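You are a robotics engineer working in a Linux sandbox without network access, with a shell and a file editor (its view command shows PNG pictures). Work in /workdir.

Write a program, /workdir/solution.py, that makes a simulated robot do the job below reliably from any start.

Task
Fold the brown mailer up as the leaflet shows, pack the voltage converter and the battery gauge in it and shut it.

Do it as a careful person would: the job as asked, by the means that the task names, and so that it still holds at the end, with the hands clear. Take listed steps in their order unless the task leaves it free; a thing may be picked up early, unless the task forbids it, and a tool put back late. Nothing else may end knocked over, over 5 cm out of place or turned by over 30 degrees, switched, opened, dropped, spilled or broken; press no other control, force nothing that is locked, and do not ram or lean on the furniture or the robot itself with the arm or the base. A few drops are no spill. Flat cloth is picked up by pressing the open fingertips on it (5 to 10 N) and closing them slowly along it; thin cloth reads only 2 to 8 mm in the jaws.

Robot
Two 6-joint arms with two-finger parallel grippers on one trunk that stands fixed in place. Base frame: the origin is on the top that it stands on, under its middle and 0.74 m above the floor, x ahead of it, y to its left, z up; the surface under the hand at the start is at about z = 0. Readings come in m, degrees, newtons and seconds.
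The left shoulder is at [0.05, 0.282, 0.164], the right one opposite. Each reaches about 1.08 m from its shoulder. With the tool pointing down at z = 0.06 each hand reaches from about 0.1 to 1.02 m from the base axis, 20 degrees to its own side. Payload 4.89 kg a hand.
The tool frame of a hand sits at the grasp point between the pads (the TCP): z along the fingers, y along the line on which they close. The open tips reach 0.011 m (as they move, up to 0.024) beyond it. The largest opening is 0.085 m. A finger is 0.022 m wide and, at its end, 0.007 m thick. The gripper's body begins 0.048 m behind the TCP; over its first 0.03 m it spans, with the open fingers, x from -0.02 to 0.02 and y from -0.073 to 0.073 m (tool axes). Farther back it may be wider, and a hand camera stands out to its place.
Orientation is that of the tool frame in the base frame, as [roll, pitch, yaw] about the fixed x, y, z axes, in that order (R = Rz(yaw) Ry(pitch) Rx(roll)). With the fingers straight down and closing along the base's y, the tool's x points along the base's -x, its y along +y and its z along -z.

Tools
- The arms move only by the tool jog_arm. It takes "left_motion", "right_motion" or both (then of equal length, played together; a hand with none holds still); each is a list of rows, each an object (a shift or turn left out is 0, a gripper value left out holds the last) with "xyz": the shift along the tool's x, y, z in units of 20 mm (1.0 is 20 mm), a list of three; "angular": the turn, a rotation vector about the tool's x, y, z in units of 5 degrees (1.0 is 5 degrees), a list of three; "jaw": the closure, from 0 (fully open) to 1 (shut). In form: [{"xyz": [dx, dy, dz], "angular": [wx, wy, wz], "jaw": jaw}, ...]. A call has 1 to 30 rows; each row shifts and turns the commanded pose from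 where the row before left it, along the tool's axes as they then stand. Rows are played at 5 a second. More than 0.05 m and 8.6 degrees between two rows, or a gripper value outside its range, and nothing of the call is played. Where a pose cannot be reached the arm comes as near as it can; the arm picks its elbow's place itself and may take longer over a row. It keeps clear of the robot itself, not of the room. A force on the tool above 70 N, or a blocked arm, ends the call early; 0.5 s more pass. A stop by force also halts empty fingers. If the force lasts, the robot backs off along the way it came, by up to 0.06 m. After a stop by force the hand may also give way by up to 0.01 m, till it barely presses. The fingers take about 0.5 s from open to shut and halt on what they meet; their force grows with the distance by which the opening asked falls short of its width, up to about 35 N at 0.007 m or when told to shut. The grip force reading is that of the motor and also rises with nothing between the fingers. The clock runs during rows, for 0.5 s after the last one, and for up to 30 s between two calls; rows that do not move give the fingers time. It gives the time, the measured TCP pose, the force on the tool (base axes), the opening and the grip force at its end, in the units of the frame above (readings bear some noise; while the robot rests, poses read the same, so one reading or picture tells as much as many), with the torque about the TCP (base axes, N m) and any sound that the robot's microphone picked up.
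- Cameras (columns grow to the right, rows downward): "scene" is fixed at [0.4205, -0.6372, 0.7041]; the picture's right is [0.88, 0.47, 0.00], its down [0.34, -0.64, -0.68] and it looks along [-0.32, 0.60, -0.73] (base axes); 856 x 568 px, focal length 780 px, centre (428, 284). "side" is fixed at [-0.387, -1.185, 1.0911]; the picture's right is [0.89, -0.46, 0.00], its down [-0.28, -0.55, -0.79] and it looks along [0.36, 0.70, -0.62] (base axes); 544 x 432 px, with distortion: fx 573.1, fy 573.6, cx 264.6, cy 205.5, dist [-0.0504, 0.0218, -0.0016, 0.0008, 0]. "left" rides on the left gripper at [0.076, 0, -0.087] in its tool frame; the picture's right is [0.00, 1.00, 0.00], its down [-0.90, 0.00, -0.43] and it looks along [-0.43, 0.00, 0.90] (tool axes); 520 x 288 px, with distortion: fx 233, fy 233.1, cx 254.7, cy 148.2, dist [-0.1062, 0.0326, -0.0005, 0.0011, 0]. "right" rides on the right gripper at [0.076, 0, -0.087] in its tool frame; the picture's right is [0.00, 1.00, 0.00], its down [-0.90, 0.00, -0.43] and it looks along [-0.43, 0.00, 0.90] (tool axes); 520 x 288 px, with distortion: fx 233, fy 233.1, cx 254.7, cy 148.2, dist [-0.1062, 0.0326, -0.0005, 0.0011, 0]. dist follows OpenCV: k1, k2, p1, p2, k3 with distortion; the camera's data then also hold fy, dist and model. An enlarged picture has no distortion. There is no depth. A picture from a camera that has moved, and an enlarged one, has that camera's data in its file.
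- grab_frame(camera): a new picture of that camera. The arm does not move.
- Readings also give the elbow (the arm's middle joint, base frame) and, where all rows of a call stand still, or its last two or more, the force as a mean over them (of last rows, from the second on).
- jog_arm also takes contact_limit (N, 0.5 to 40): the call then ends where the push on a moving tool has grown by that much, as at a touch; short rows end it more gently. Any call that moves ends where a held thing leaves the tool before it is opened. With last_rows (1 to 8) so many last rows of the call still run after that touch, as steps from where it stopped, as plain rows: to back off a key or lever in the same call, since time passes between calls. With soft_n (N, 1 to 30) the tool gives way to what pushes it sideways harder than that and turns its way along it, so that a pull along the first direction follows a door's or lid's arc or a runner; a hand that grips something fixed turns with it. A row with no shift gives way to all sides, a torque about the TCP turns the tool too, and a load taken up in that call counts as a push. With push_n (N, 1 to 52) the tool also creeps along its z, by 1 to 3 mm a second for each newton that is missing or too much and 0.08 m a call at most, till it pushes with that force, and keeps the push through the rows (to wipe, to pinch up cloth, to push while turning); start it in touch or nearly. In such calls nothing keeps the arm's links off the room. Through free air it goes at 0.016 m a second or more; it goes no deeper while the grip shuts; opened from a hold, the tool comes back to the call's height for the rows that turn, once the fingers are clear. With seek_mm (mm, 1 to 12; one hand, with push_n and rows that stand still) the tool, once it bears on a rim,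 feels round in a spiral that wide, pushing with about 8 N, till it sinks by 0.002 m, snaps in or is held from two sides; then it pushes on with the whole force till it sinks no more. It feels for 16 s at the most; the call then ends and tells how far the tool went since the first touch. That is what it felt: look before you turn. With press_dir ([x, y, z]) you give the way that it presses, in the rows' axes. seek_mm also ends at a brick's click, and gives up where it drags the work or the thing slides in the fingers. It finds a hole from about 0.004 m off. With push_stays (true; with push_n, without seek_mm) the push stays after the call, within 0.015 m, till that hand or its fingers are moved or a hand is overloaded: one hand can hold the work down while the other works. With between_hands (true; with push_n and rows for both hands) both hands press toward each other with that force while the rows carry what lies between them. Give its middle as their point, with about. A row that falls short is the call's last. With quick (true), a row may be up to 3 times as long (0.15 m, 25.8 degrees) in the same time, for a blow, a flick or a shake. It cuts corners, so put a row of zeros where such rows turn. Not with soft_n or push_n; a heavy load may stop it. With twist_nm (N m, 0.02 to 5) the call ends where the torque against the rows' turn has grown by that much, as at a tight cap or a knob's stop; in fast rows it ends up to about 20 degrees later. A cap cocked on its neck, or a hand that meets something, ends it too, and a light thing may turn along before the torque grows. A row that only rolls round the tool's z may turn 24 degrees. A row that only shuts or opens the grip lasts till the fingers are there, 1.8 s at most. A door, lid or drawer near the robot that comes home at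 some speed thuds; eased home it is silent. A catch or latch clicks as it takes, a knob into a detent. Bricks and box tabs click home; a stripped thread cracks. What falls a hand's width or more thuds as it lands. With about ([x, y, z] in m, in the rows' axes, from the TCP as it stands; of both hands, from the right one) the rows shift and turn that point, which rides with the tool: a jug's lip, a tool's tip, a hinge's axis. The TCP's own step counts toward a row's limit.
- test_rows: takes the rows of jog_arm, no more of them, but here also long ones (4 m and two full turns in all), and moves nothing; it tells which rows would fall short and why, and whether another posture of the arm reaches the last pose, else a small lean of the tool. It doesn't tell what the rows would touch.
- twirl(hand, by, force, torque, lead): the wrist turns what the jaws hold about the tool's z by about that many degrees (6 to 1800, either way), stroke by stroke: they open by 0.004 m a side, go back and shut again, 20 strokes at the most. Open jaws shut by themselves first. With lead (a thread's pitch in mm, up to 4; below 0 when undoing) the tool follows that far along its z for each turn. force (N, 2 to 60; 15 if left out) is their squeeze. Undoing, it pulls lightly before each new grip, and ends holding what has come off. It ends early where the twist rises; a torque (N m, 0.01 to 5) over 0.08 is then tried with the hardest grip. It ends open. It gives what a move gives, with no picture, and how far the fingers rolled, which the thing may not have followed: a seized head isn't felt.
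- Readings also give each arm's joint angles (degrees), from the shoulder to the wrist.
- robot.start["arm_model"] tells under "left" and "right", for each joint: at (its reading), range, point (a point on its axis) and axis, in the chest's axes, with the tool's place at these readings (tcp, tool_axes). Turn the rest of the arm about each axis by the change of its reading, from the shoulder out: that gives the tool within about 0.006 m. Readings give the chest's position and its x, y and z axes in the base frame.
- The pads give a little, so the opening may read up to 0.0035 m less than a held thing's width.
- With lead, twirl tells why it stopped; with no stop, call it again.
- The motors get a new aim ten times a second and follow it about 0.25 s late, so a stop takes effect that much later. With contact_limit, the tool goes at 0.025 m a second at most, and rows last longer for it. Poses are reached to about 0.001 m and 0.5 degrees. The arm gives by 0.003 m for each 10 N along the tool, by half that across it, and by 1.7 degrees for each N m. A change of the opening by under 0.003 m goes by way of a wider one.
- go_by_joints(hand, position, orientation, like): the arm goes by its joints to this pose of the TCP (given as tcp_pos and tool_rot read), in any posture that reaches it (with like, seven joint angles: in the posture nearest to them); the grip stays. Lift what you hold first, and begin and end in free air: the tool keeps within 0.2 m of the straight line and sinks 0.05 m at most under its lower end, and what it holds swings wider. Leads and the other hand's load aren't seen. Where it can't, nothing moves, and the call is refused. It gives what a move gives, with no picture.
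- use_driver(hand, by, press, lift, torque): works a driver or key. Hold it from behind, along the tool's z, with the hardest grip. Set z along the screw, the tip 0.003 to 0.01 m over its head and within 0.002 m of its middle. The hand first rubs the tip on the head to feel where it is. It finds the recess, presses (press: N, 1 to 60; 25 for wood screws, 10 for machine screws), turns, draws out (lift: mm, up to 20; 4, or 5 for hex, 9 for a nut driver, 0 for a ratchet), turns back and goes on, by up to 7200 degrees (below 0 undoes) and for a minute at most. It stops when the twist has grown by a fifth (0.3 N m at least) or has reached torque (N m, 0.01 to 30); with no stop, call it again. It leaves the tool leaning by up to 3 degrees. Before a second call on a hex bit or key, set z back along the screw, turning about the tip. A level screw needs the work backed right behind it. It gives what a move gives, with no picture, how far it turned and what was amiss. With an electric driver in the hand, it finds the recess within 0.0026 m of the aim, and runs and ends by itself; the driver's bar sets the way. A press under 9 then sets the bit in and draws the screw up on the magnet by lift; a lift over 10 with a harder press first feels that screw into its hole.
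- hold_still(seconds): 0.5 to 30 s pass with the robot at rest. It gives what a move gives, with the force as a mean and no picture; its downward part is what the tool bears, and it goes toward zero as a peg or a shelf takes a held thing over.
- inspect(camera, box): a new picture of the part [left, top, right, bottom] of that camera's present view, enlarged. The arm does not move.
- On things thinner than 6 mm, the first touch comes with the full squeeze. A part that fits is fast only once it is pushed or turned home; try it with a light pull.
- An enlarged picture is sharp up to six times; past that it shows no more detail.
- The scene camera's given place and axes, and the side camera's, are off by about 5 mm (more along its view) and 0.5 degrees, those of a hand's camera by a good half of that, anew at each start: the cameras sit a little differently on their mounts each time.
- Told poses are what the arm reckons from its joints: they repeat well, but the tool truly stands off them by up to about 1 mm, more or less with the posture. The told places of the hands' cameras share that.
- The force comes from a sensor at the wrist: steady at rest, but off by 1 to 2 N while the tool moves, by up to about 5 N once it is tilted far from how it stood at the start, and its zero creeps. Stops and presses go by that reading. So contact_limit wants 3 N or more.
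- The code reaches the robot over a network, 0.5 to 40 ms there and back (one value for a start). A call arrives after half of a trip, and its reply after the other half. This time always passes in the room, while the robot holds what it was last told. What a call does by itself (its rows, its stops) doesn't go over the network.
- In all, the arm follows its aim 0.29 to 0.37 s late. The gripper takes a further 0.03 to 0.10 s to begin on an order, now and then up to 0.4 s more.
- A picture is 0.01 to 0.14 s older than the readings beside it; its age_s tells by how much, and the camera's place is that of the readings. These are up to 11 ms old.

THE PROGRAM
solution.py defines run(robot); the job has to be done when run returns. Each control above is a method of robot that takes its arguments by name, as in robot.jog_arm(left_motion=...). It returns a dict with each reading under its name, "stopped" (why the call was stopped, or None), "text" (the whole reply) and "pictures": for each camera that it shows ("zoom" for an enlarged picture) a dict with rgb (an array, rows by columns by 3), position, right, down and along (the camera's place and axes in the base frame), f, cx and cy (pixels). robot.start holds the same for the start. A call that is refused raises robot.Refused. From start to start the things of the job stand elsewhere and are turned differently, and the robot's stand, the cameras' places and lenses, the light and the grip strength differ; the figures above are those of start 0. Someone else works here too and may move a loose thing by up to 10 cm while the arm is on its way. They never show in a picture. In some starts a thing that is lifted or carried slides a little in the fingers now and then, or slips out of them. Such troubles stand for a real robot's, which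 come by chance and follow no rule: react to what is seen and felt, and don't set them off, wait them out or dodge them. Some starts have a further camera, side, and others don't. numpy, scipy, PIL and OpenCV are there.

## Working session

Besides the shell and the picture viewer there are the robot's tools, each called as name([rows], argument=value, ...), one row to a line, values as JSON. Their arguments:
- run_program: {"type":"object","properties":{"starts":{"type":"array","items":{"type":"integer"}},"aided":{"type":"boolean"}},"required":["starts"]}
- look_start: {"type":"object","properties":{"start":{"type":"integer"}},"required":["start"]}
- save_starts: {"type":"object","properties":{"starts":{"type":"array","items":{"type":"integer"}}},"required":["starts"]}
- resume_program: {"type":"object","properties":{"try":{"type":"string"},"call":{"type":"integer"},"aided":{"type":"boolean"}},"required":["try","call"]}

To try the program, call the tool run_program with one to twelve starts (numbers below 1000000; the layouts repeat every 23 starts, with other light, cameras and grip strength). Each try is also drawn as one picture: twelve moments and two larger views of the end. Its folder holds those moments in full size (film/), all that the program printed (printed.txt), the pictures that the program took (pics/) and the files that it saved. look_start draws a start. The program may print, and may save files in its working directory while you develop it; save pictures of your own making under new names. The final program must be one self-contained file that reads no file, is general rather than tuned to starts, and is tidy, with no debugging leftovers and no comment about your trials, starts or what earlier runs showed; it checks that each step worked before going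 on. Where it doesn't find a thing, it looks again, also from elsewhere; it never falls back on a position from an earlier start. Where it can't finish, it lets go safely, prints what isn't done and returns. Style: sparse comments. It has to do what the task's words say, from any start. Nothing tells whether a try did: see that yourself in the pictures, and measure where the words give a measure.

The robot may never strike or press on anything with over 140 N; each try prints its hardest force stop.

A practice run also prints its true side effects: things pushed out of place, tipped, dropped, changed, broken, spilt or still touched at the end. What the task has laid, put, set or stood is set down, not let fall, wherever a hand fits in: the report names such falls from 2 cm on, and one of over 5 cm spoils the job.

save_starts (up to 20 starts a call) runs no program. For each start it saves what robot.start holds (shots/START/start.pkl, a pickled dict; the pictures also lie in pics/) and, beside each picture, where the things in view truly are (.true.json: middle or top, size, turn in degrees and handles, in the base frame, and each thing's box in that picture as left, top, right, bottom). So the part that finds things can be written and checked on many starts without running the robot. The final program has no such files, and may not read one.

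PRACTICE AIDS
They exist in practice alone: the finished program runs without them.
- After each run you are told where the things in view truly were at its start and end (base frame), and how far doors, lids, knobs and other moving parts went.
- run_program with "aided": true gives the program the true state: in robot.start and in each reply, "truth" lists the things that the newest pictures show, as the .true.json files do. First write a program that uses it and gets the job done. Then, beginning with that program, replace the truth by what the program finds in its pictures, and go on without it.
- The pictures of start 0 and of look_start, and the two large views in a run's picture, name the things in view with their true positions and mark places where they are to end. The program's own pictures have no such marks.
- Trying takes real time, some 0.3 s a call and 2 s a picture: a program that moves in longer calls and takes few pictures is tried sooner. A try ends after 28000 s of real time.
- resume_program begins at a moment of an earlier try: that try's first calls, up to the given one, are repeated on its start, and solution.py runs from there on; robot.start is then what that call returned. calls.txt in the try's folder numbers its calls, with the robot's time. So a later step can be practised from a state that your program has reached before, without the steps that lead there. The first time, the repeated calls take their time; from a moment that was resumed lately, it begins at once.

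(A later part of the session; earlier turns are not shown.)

View /workdir/m0.png

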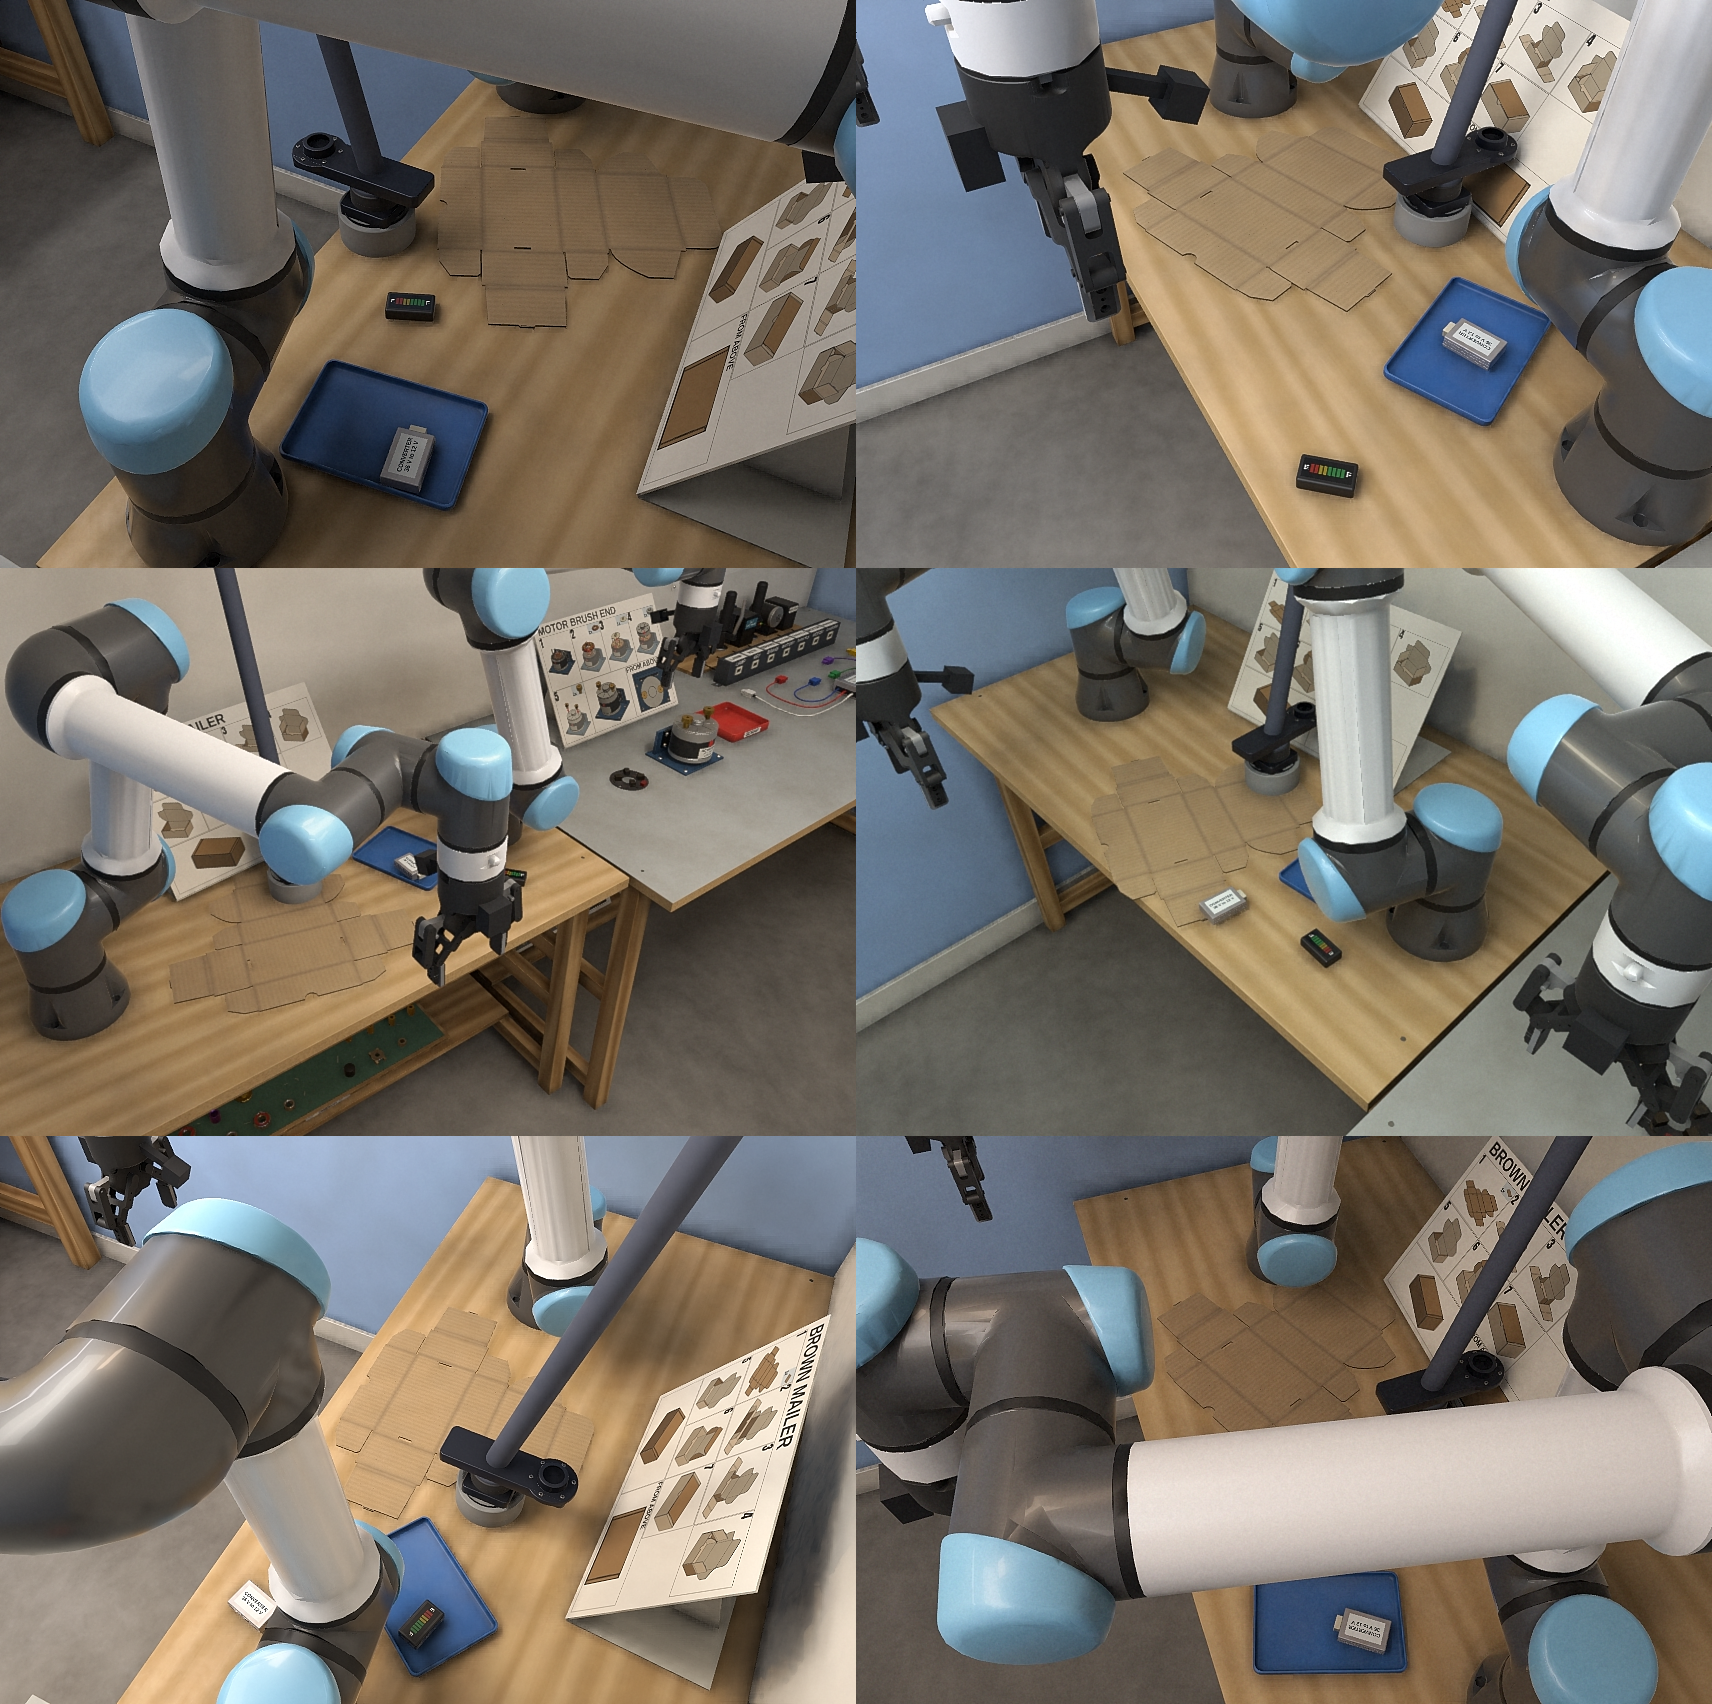

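View /workdir/m1.png

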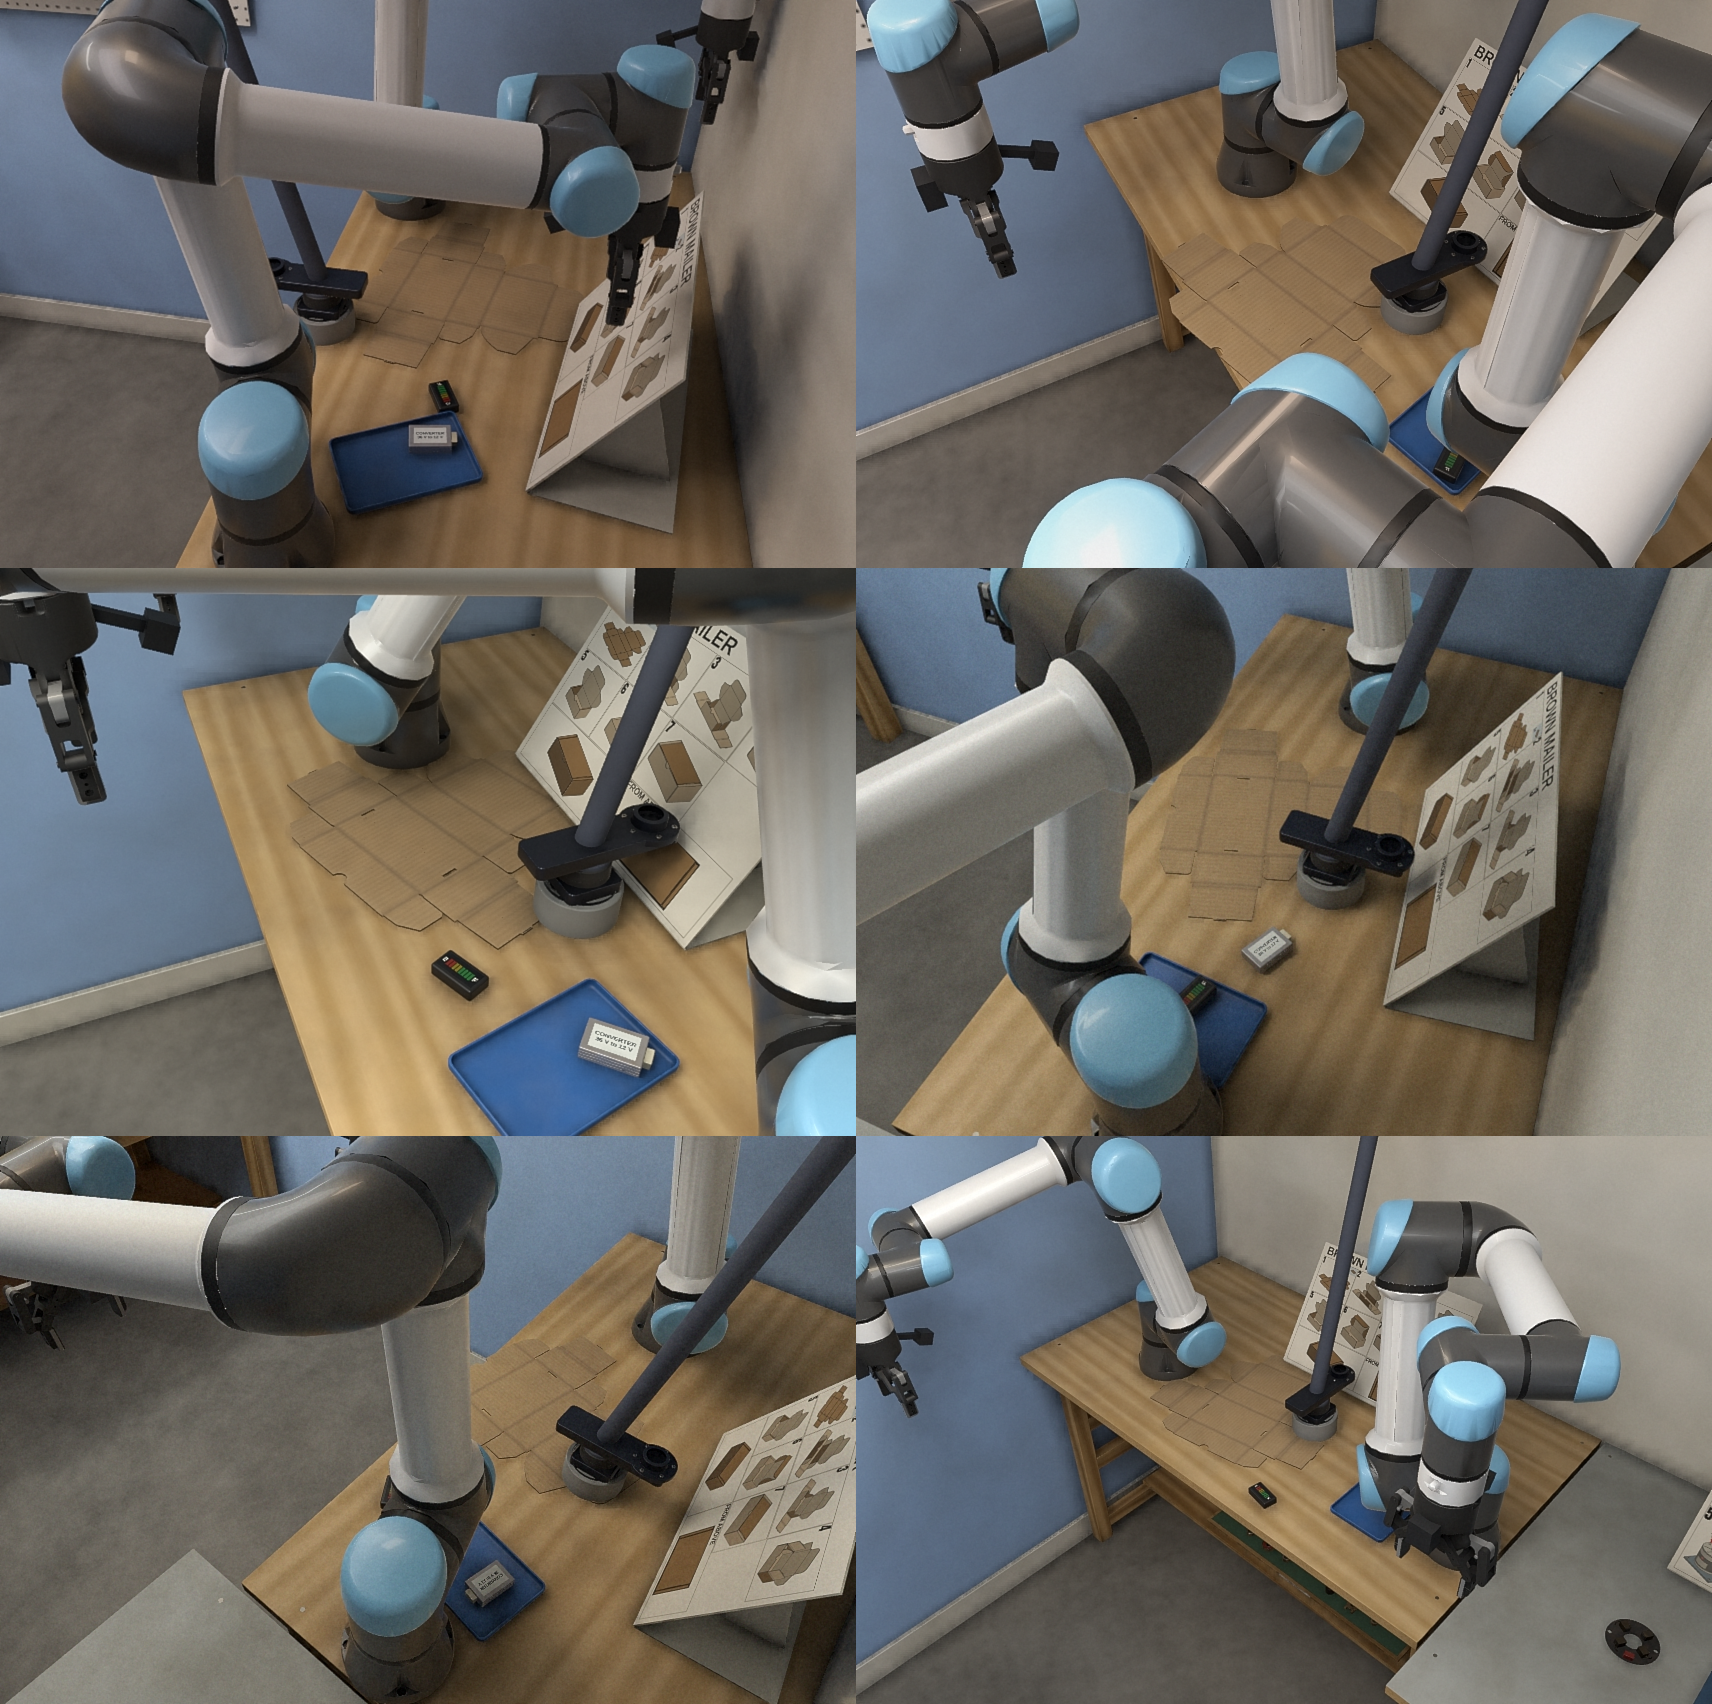

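View /workdir/m2.png

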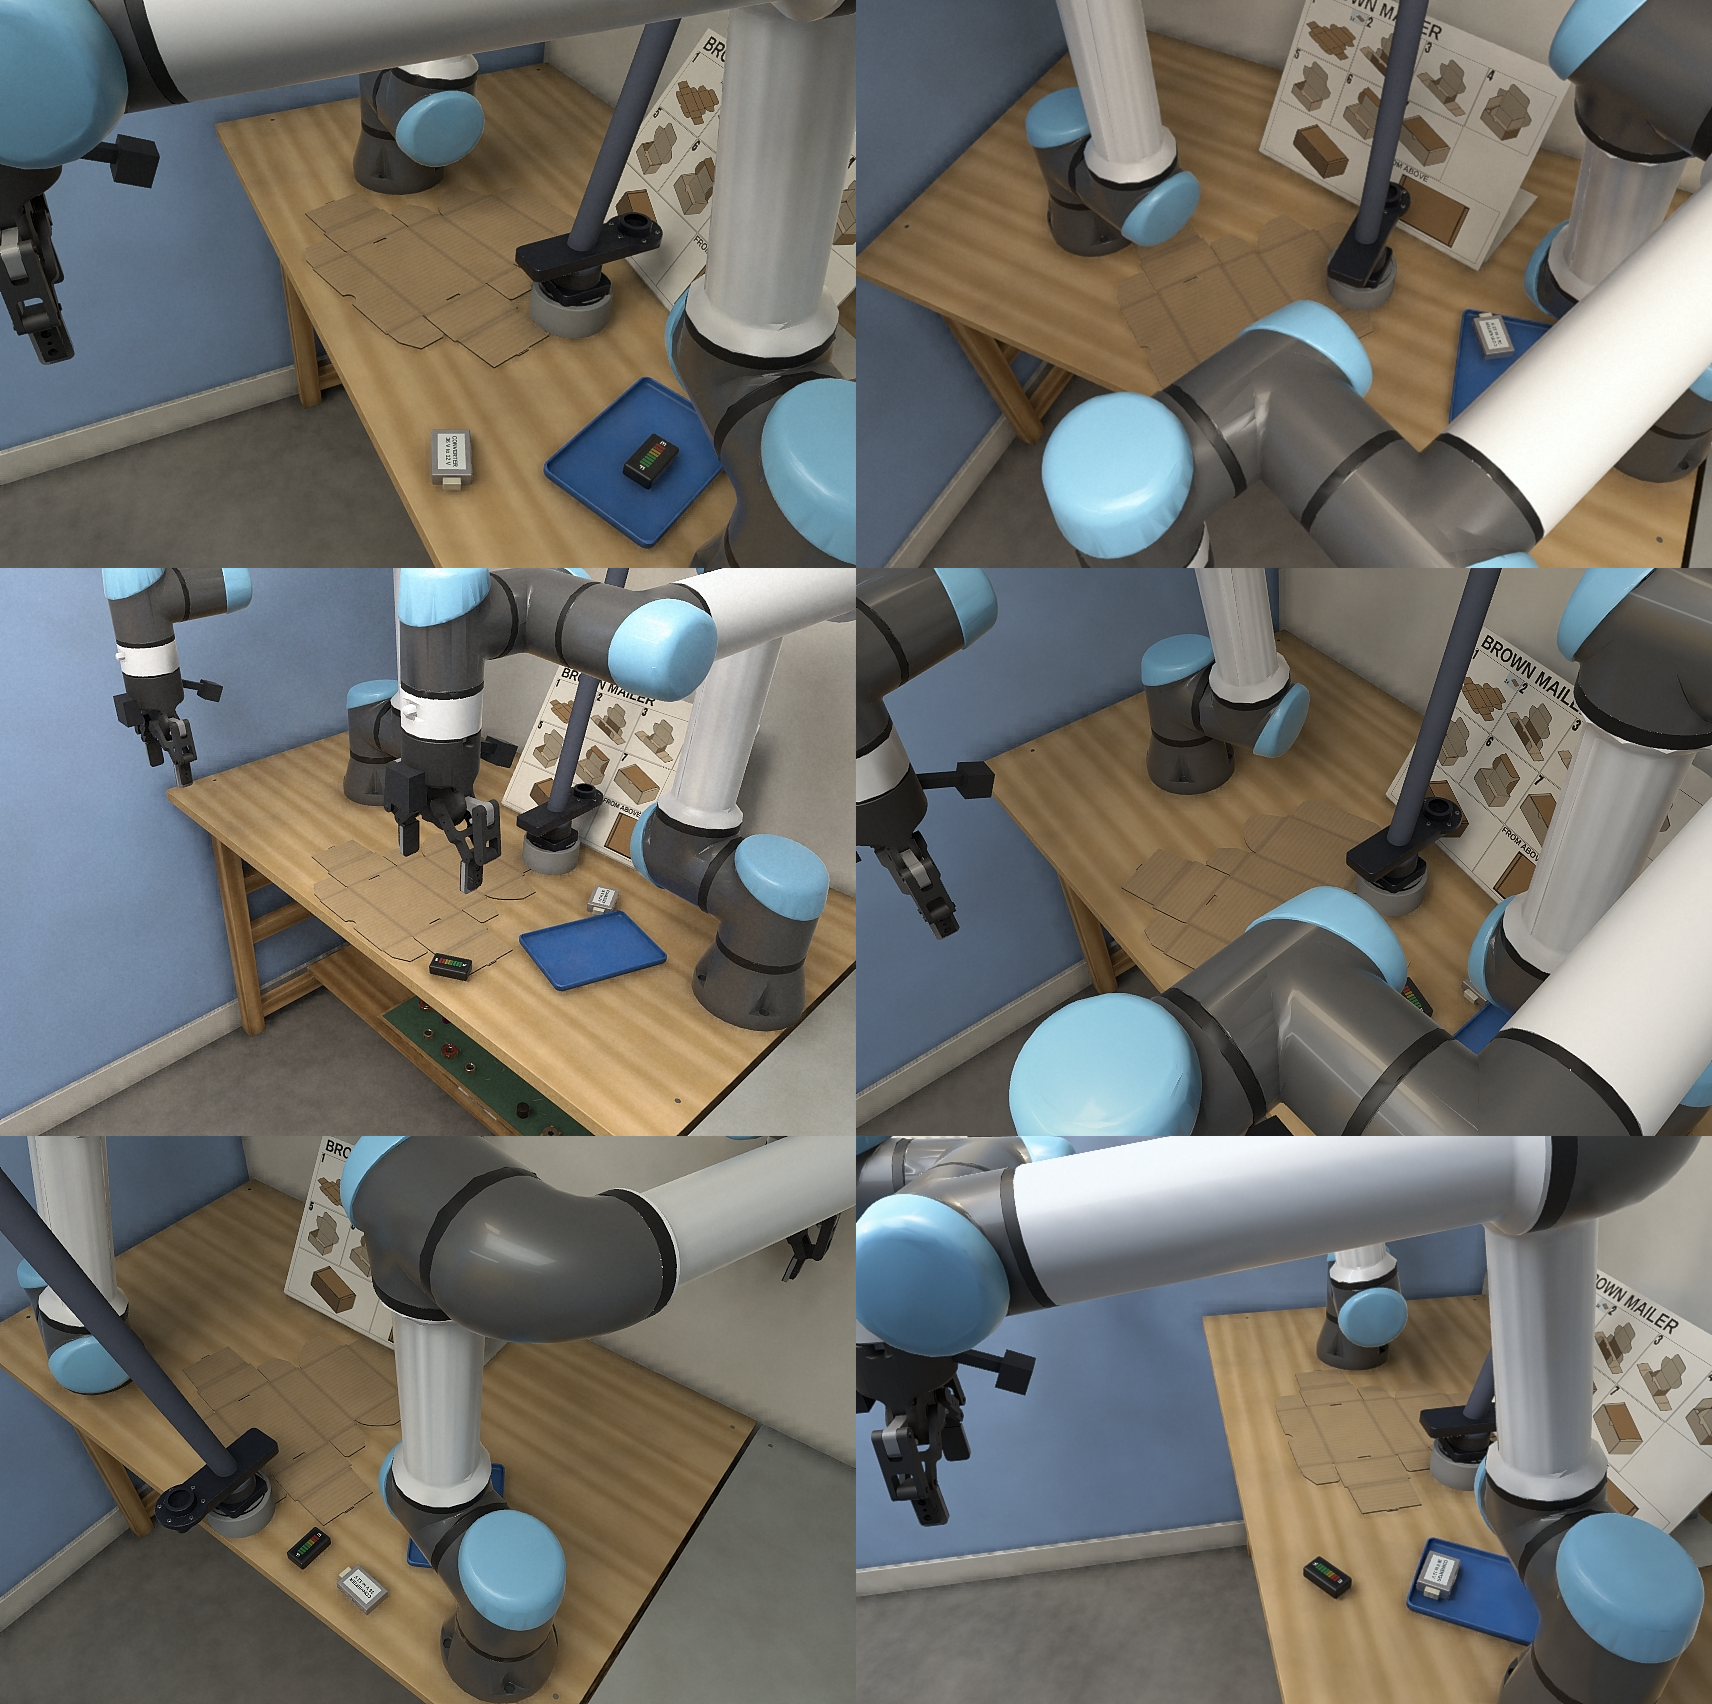

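View /workdir/m3.png

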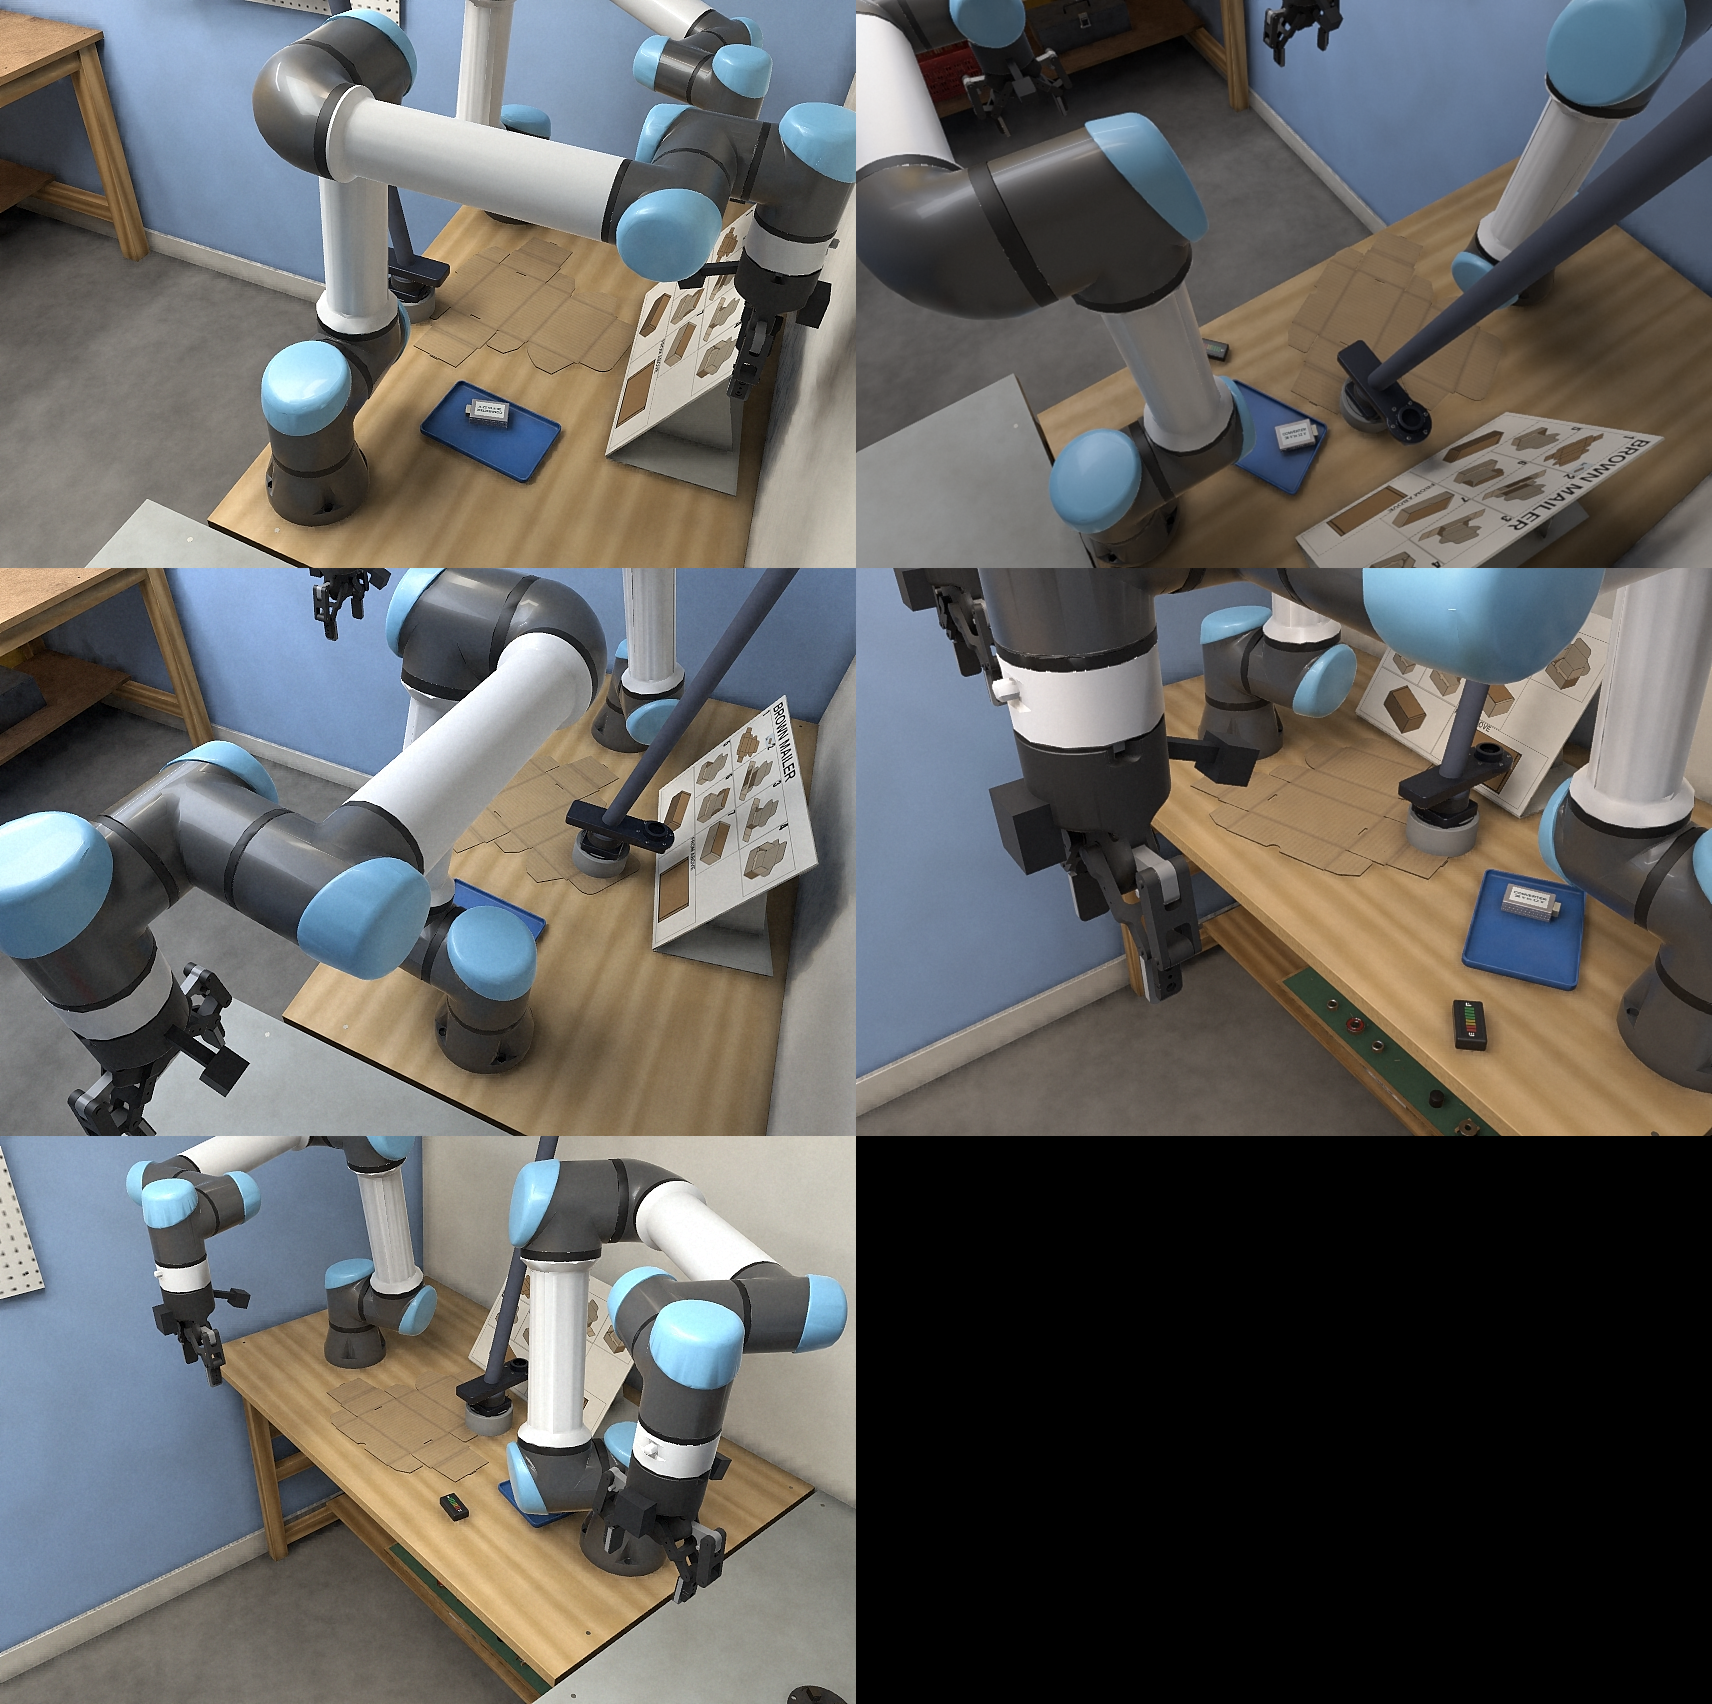

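```bash
cd /workdir; cat > base.py <<'E'
import numpy as np
import cv2
from scipy.spatial.transform import Rotation as Rot


def rpy(a):
    return Rot.from_euler('xyz', a, degrees=True).as_matrix()


def pose(r, h):
    return np.array(r[h + '_tcp_pos'], float), rpy(r[h + '_tool_rot'])


def rows_to(p0, R0, p1, R1, step=0.04, ang=8.0, n=None, jaw=None):
    rv = Rot.from_matrix(R0.T @ R1).as_rotvec()
    if n is None:
        n = max(1, int(np.ceil(np.linalg.norm(p1 - p0) / step)), int(np.ceil(np.degrees(np.linalg.norm(rv)) / ang)))
    rows = []
    for i in range(n):
        R = R0 @ Rot.from_rotvec(rv * i / n).as_matrix()
        row = {'xyz': list(R.T @ (p1 - p0) / n / 0.02), 'angular': list(np.degrees(rv) / n / 5)}
        if jaw is not None:
            row['jaw'] = jaw
        rows.append(row)
    return rows


def save(name, pic):
    cv2.imwrite(name + '.png', pic['rgb'][..., ::-1])
E
cat base.py > solution.py; cat >> solution.py <<'E'
import pickle
def run(robot):
    r = robot.start
    print([k for k in r])
    print([m for m in dir(robot) if not m.startswith('_')])
    p, R = pose(r, 'left')
    r = robot.jog_arm(left_motion=rows_to(p, R, np.array([0.45, 0.33, 0.36]), R))
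    p, R = pose(r, 'right')
    R1 = Rot.from_euler('y', -25, degrees=True).as_matrix() @ rpy([180,0,180])
    r = robot.jog_arm(right_motion=rows_to(p, R, np.array([0.37, -0.0, 0.33]), R1))
    print(r['text'])
    print({k:(v if k not in('pictures','text') else '') for k,v in r.items()}, list(r['pictures']))
    r = robot.grab_frame(camera='right')
    print(r['text'])
    for i,b in enumerate([[100,0,260,100],[260,0,420,100],[100,80,260,180],[260,80,420,180],[60,0,460,230]]):
        z = robot.inspect(camera='right', box=b)
        print(z['text'], {k:v for k,v in z['pictures']['zoom'].items() if k!='rgb'}, z['pictures']['zoom']['rgb'].shape)
    p, R = pose(z if 'right_tcp_pos' in z else r, 'right')
    r = robot.jog_arm(right_motion=rows_to(p, R, np.array([0.3, -0.3, 0.33]), rpy([180,0,180])))
    p, R = pose(r, 'left')
    R1 = Rot.from_euler('y', 25, degrees=True).as_matrix() @ rpy([180,0,180])
    r = robot.jog_arm(left_motion=rows_to(p, R, np.array([0.27, 0.14, 0.27]), R1))
    print(r['text'])
    r = robot.grab_frame(camera='left')
    z = robot.inspect(camera='left', box=[60,0,460,288])
    z = robot.inspect(camera='scene', box=[420,100,740,340])
    pickle.dump(z['pictures'], open('z.pkl','wb'))
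    print(r.get('truth'))
E
```

```text
(no output)
```

run_program(starts=[0], aided=true)

```text
start 0: the program crashed; ended at 4 s after 8 calls; force stops 0; side effects: none; picture: runs/003_start0/film.png
truly, at the start (base frame, m): brown mailer middle [0.148, 0.132, 0.002], turned -64.0 degrees; voltage converter middle [0.207, -0.283, 0.012], turned 102.0 degrees; brown mailer inside top [0.151, 0.133, 0.003], turned -64.0 degrees; battery gauge middle [0.107, -0.103, 0.009], turned 23.0 degrees; mailer leaflet middle [0.51, 0.003, 0.133], turned -88.0 degrees; brown mailer tuck flap middle [0.36, 0.235, 0.002], turned to -0.0 degrees (shut 90.0, open 0.0); brown mailer lid middle [0.292, 0.202, 0.002], turned to -0.0 degrees (shut 90.0, open 0.0); brown mailer right lid wing middle [0.335, 0.113, 0.002], turned to 0.0 degrees (shut 90.0, open 0.0); brown mailer left lid wing middle [0.249, 0.29, 0.002], turned to 0.0 degrees (shut 90.0, open 0.0); brown mailer back wall middle [0.221, 0.167, 0.002], turned to -0.0 degrees (shut 90.0, open 0.0); brown mailer right back ear middle [0.266, 0.07, 0.002], turned to 0.0 degrees (shut 90.0, open 0.0); brown mailer left back ear middle [0.172, 0.263, 0.002], turned to 0.0 degrees (shut 90.0, open 0.0); brown mailer right inner wall middle [0.228, -0.033, 0.002], turned to -0.0 degrees (shut 90.0, open 0.0)
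truly, at the end (base frame, m): brown mailer middle [0.148, 0.132, 0.002], turned -64.0 degrees; voltage converter middle [0.207, -0.283, 0.012], turned 102.0 degrees; brown mailer inside top [0.151, 0.133, 0.003], turned -64.0 degrees; battery gauge middle [0.107, -0.103, 0.009], turned 23.0 degrees; mailer leaflet middle [0.51, 0.003, 0.133], turned -88.0 degrees; brown mailer right lid wing middle [0.335, 0.113, 0.002], turned to 0.0 degrees (shut 90.0, open 0.0); brown mailer right back ear middle [0.266, 0.07, 0.002], turned to 0.0 degrees (shut 90.0, open 0.0); brown mailer right inner wall middle [0.228, -0.033, 0.002], turned to -0.0 degrees (shut 90.0, open 0.0); brown mailer right wall top middle [0.214, -0.004, 0.002], turned to -0.0 degrees (shut 90.0, open 0.0); brown mailer right outer wall middle [0.199, 0.026, 0.002], turned to -0.0 degrees (shut 90.0, open 0.0); brown mailer tuck flap middle [0.36, 0.235, 0.002], turned to -0.0 degrees (shut 90.0, open 0.0); brown mailer lid middle [0.292, 0.202, 0.002], turned to -0.0 degrees (shut 90.0, open 0.0); brown mailer back wall middle [0.221, 0.167, 0.002], turned to -0.0 degrees (shut 90.0, open 0.0); brown mailer right front ear middle [0.123, 0.0, 0.002], turned to -0.0 degrees (shut 90.0, open 0.0); brown mailer left lid wing middle [0.249, 0.29, 0.002], turned to 0.0 degrees (shut 90.0, open 0.0)
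truly, parts that move: brown mailer tuck flap turns from 90 (shut) to 0 (open) degrees: -0 at the start, -0 to -0 on the way, -0 at the end; brown mailer lid turns from 90 (shut) to 0 (open) degrees: -0 at the start, -0 to -0 on the way, -0 at the end; brown mailer right lid wing turns from 90 (shut) to 0 (open) degrees: 0 at the start, 0 to 0 on the way, 0 at the end; brown mailer left lid wing turns from 90 (shut) to 0 (open) degrees: 0 at the start, 0 to 0 on the way, 0 at the end; brown mailer back wall turns from 90 (shut) to 0 (open) degrees: -0 at the start, -0 to -0 on the way, -0 at the end; brown mailer right back ear turns from 90 (shut) to 0 (open) degrees: 0 at the start, 0 to 0 on the way, 0 at the end; brown mailer left back ear turns from 90 (shut) to 0 (open) degrees: 0 at the start, 0 to 0 on the way, 0 at the end; brown mailer right inner wall turns from 90 (shut) to 0 (open) degrees: -0 at the start, -0 to -0 on the way, -0 at the end
 -0.013, 0.002]], 'moves': 'turns', 'axis': [-0.9, -0.44, 0.0], 'pivot': [0.111, 0.02, 0.002], 'now': -0.0, 'shut_open': [90.0, 0.0]}, {'name': 'brown mailer left lid wing', 'centre': [0.249, 0.29, 0.002], 'handles': [[0.249, 0.313, 0.002]], 'moves': 'turns', 'axis': [0.9, 0.44, 0.0], 'pivot': [0.257, 0.27, 0.002], 'now': 0.0, 'shut_open': [90.0, 0.0]}], 'pictures': ''} []
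taken
2.59 times; it has an f, cx and cy of its own {'position': array([ 2.640e-01, -1.000e-04,  3.749e-01]), 'right': array([ 0.0046,  1.    , -0.0036]), 'down': array([ 6.337e-01, -1.000e-04,  7.736e-01]), 'along': array([ 0.7736, -0.0058, -0.6337]), 'f': 603.8, 'cx': 469.7, 'cy': 414.1, 'age_s': 0.043} (289, 520, 3)
2.59 times; it has an f, cx and cy of its own {'position': array([ 2.639e-01, -1.000e-04,  3.749e-01]), 'right': array([ 0.0044,  1.    , -0.0034]), 'down': array([ 6.339e-01, -1.000e-04,  7.735e-01]), 'along': array([ 0.7735, -0.0056, -0.6338]), 'f': 604.3, 'cx': 22.0, 'cy': 414.2, 'age_s': 0.04} (289, 520, 3)
2.74 times; it has an f, cx and cy of its own {'position': array([ 0.2639, -0.    ,  0.3749]), 'right': array([ 0.0043,  1.    , -0.0033]), 'down': array([ 0.634 , -0.    ,  0.7734]), 'along': array([ 0.7734, -0.0054, -0.634 ]), 'f': 639.1, 'cx': 476.6, 'cy': 197.1, 'age_s': 0.036} (289, 520, 3)
2.74 times; it has an f, cx and cy of its own {'position': array([ 0.2639, -0.    ,  0.3749]), 'right': array([ 0.0042,  1.    , -0.0032]), 'down': array([ 0.6341, -0.    ,  0.7733]), 'along': array([ 0.7733, -0.0053, -0.6341]), 'f': 638.0, 'cx': 13.7, 'cy': 197.1, 'age_s': 0.023} (289, 520, 3)
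1.15 times; it has an f, cx and cy of its own {'position': array([ 2.639e-01, -1.000e-04,  3.749e-01]), 'right': array([ 0.004 ,  1.    , -0.0031]), 'down': array([ 6.342e-01, -1.000e-04,  7.732e-01]), 'along': array([ 0.7732, -0.0051, -0.6342]), 'f': 269.1, 'cx': 254.0, 'cy': 186.6, 'age_s': 0.019} (289, 520, 3)
Traceback (most recent call last):
  File "solution.py", line 47, in run
    p, R = pose(z if 'right_tcp_pos' in z else r, 'right')
           ~~~~^^^^^^^^^^^^^^^^^^^^^^^^^^^^^^^^^^^^^^^^^^^
  File "solution.py", line 11, in pose
    return np.array(r[h + '_tcp_pos'], float), rpy(r[h + '_tool_rot'])
                    ~^^^^^^^^^^^^^^^^
KeyError: 'right_tcp_pos'
```

```bash
cd /workdir; ls -R runs/003_start0 | head -60; cat runs/003_start0/calls.txt | cut -c1-300; cut -c1-1500 runs/003_start0/printed.txt | head -50
```

```text
runs/003_start0:
calls.txt
film
film.png
pics
printed.txt
solution.py

runs/003_start0/film:
00_0s.png
01_0s.png
02_0s.png
03_0s.png
04_0s.png
05_0s.png
06_4s.png
07_4s.png
08_4s.png
09_4s.png
10_4s.png
11_4s.png

runs/003_start0/pics:
000_left.json
000_left.png
000_right.json
000_right.png
000_scene.json
000_scene.png
000_side.json
000_side.png
003_right.json
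003_right.png
004_zoom.json
004_zoom.png
005_zoom.json
005_zoom.png
006_zoom.json
006_zoom.png
007_zoom.json
007_zoom.png
008_zoom.json
008_zoom.png
1 1.6 s jog_arm
2 3.5 s jog_arm
3 3.5 s grab_frame
4 3.5 s inspect
5 3.5 s inspect
6 3.6 s inspect
7 3.6 s inspect
8 3.6 s inspect
['stopped', 'text', 'time', 'left_tcp_pos', 'left_tool_rot', 'left_force', 'left_torque', 'left_opening', 'left_gripper_force', 'left_joint angles', 'left_elbow', 'right_tcp_pos', 'right_tool_rot', 'right_force', 'right_torque', 'right_opening', 'right_gripper_force', 'right_joint angles', 'right_elbow', 'chest position', 'chest axes', 'truth', 'pictures', 'arm_model']
['Refused', 'start']
time: 3.5
left_tcp_pos: [0.4499, 0.3298, 0.3603]
left_tool_rot: [-180.0, 0.0, 180.0]
left_force: [0.1, -0.2, -0.4]
left_torque: [0.04, 0.0, 0.01]
left_opening: 0.0851
left_gripper_force: 0.1
left_joint angles: [-6.5, -15.5, 0.0, 101.3, 85.7, 90.0, -6.5]
left_elbow: [-0.052, 0.4001, 0.574]
right_tcp_pos: [0.3701, 0.0001, 0.3303]
right_tool_rot: [-179.8, 25.2, 179.8]
right_force: [-0.3, -1.5, -0.1]
right_torque: [0.19, -0.06, 0.14]
right_opening: 0.0851
right_gripper_force: 0.1
right_joint angles: [47.2, -4.2, 0.0, 104.3, 117.5, 108.4, 44.6]
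right_elbow: [0.0342, -0.438, 0.588]
right joints allow a turn about the tool's z of: [130.0, -220.0]
chest position: [0.0001, 0.0001, 0.1639]
chest axes: [[1.0, 0.0, 0.0], [0.0, 1.0, 0.0], [0.0, 0.0, 1.0]]
{'stopped': None, 'text': '', 'time': 3.5, 'left_tcp_pos': [0.4499, 0.3298, 0.3603], 'left_tool_rot': [-180.0, 0.0, 180.0], 'left_force': [0.1, -0.2, -0.4], 'left_torque': [0.04, 0.0, 0.01], 'left_opening': 0.0851, 'left_gripper_force': 0.1, 'left_joint angles': [-6.5, -15.5, 0.0, 101.3, 85.7, 90.0, -6.5], 'left_elbow': [-0.052, 0.4001, 0.574], 'right_tcp_pos': [0.3701, 0.0001, 0.3303], 'right_tool_rot': [-179.8, 25.2, 179.8], 'right_force': [-0.3, -1.5, -0.1], 'right_torque': [0.19, -0.06, 0.14], 'right_opening': 0.0851, 'right_gripper_force': 0.1, 'right_joint angles': [47.2, -4.2, 0.0, 104.3, 117.5, 108.4, 44.6], 'right_elbow': [0.0342, -0.438, 0.588], "right joints allow a turn about the tool's z of": [130.0, -220.0], 'chest position': [0.0001, 0.0001, 0.1639], 'chest axes': [[1.0, 0.0, 0.0], [0.0, 1.0, 0.0], [0.0, 0.0, 1.0]], 'truth': [{'name': 'brown mailer', 'centre': [0.148, 0.132, 0.002], 'size': [0.176, 0.103, 0.003], 'yaw': -64.0, 'tilt': 0, 'foot_top_z': [0.0, 0.003]}, {'name': 'voltage converter', 'centre': [0.207, -0.283, 0.012], 'size': [0.068, 0.04, 0.016], 'yaw': 102.0, 'tilt': 0, 'foot_top_z': [0.004, 0.021]}, {'name': 'brown mailer inside', 'top': [0.151, 0.133, 0.003], 'size': [0.132, 0.076], 'yaw': -64.0}, {'name': 'battery gauge', 'centre': [0.107, -0.103, 0.009], 'size': [0.058, 0.032, 0.017], 'yaw': 23.0, 'tilt': 0, 'foot_top_z': [0.0, 0.017]}, {'name': 'mailer leaflet', 'centre': [0.51, 0.003, 0.133], 'size': [0.42, 0.193, 0.265], 'yaw': -88.0, 'tilt'
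taken
2.59 times; it has an f, cx and cy of its own {'position': array([ 2.640e-01, -1.000e-04,  3.749e-01]), 'right': array([ 0.0046,  1.    , -0.0036]), 'down': array([ 6.337e-01, -1.000e-04,  7.736e-01]), 'along': array([ 0.7736, -0.0058, -0.6337]), 'f': 603.8, 'cx': 469.7, 'cy': 414.1, 'age_s': 0.043} (289, 520, 3)
2.59 times; it has an f, cx and cy of its own {'position': array([ 2.639e-01, -1.000e-04,  3.749e-01]), 'right': array([ 0.0044,  1.    , -0.0034]), 'down': array([ 6.339e-01, -1.000e-04,  7.735e-01]), 'along': array([ 0.7735, -0.0056, -0.6338]), 'f': 604.3, 'cx': 22.0, 'cy': 414.2, 'age_s': 0.04} (289, 520, 3)
2.74 times; it has an f, cx and cy of its own {'position': array([ 0.2639, -0.    ,  0.3749]), 'right': array([ 0.0043,  1.    , -0.0033]), 'down': array([ 0.634 , -0.    ,  0.7734]), 'along': array([ 0.7734, -0.0054, -0.634 ]), 'f': 639.1, 'cx': 476.6, 'cy': 197.1, 'age_s': 0.036} (289, 520, 3)
2.74 times; it has an f, cx and cy of its own {'position': array([ 0.2639, -0.    ,  0.3749]), 'right': array([ 0.0042,  1.    , -0.0032]), 'down': array([ 0.6341, -0.    ,  0.7733]), 'along': array([ 0.7733, -0.0053, -0.6341]), 'f': 638.0, 'cx': 13.7, 'cy': 197.1, 'age_s': 0.023} (289, 520, 3)
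1.15 times; it has an f, cx and cy of its own {'position': array([ 2.639e-01, -1.000e-04,  3.749e-01]), 'right': array([ 0.004 ,  1.    , -0.0031]), 'down': array([ 6.342e-01, -1.000e-04,  7.732e-01]), 'along': array([ 0.7732, -0.0051, -0.6342]), 'f': 269.1, 'cx': 254.0, 'cy': 186.6, 'age_s': 0.019} (289, 520, 3)
Traceback (most recent call last):
  File "solution.py", line 47, in run
    p, R = pose(z if 'right_tcp_pos' in z else r, 'right')
           ~~~~^^^^^^^^^^^^^^^^^^^^^^^^^^^^^^^^^^^^^^^^^^^
  File "solution.py", line 11, in pose
    return np.array(r[h + '_tcp_pos'], float), rpy(r[h + '_tool_rot'])
                    ~^^^^^^^^^^^^^^^^
KeyError: 'right_tcp_pos'
```

```bash
cd /workdir; cat > mont.py <<'E'
import sys
from PIL import Image
def mont(files,out,cols=2,scale=1,rot=0):
    ims=[Image.open(f).convert('RGB') for f in files]
    if rot: ims=[i.rotate(rot) for i in ims]
    ims=[i.resize((int(i.width*scale),int(i.height*scale)),Image.LANCZOS) for i in ims]
    w=max(i.width for i in ims);h=max(i.height for i in ims)
    W=Image.new('RGB',(w*cols,h*((len(ims)+cols-1)//cols)))
    for k,i in enumerate(ims): W.paste(i,((k%cols)*w,(k//cols)*h))
    W.save(out)
if __name__=='__main__':
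    mont(sys.argv[5:],sys.argv[1],int(sys.argv[2]),float(sys.argv[3]),int(sys.argv[4]))
E
P=runs/003_start0/pics; python3 mont.py v.png 2 1.3 180 $P/007_zoom.png $P/006_zoom.png $P/005_zoom.png $P/004_zoom.png $P/008_zoom.png
```

```text
(no output)
```

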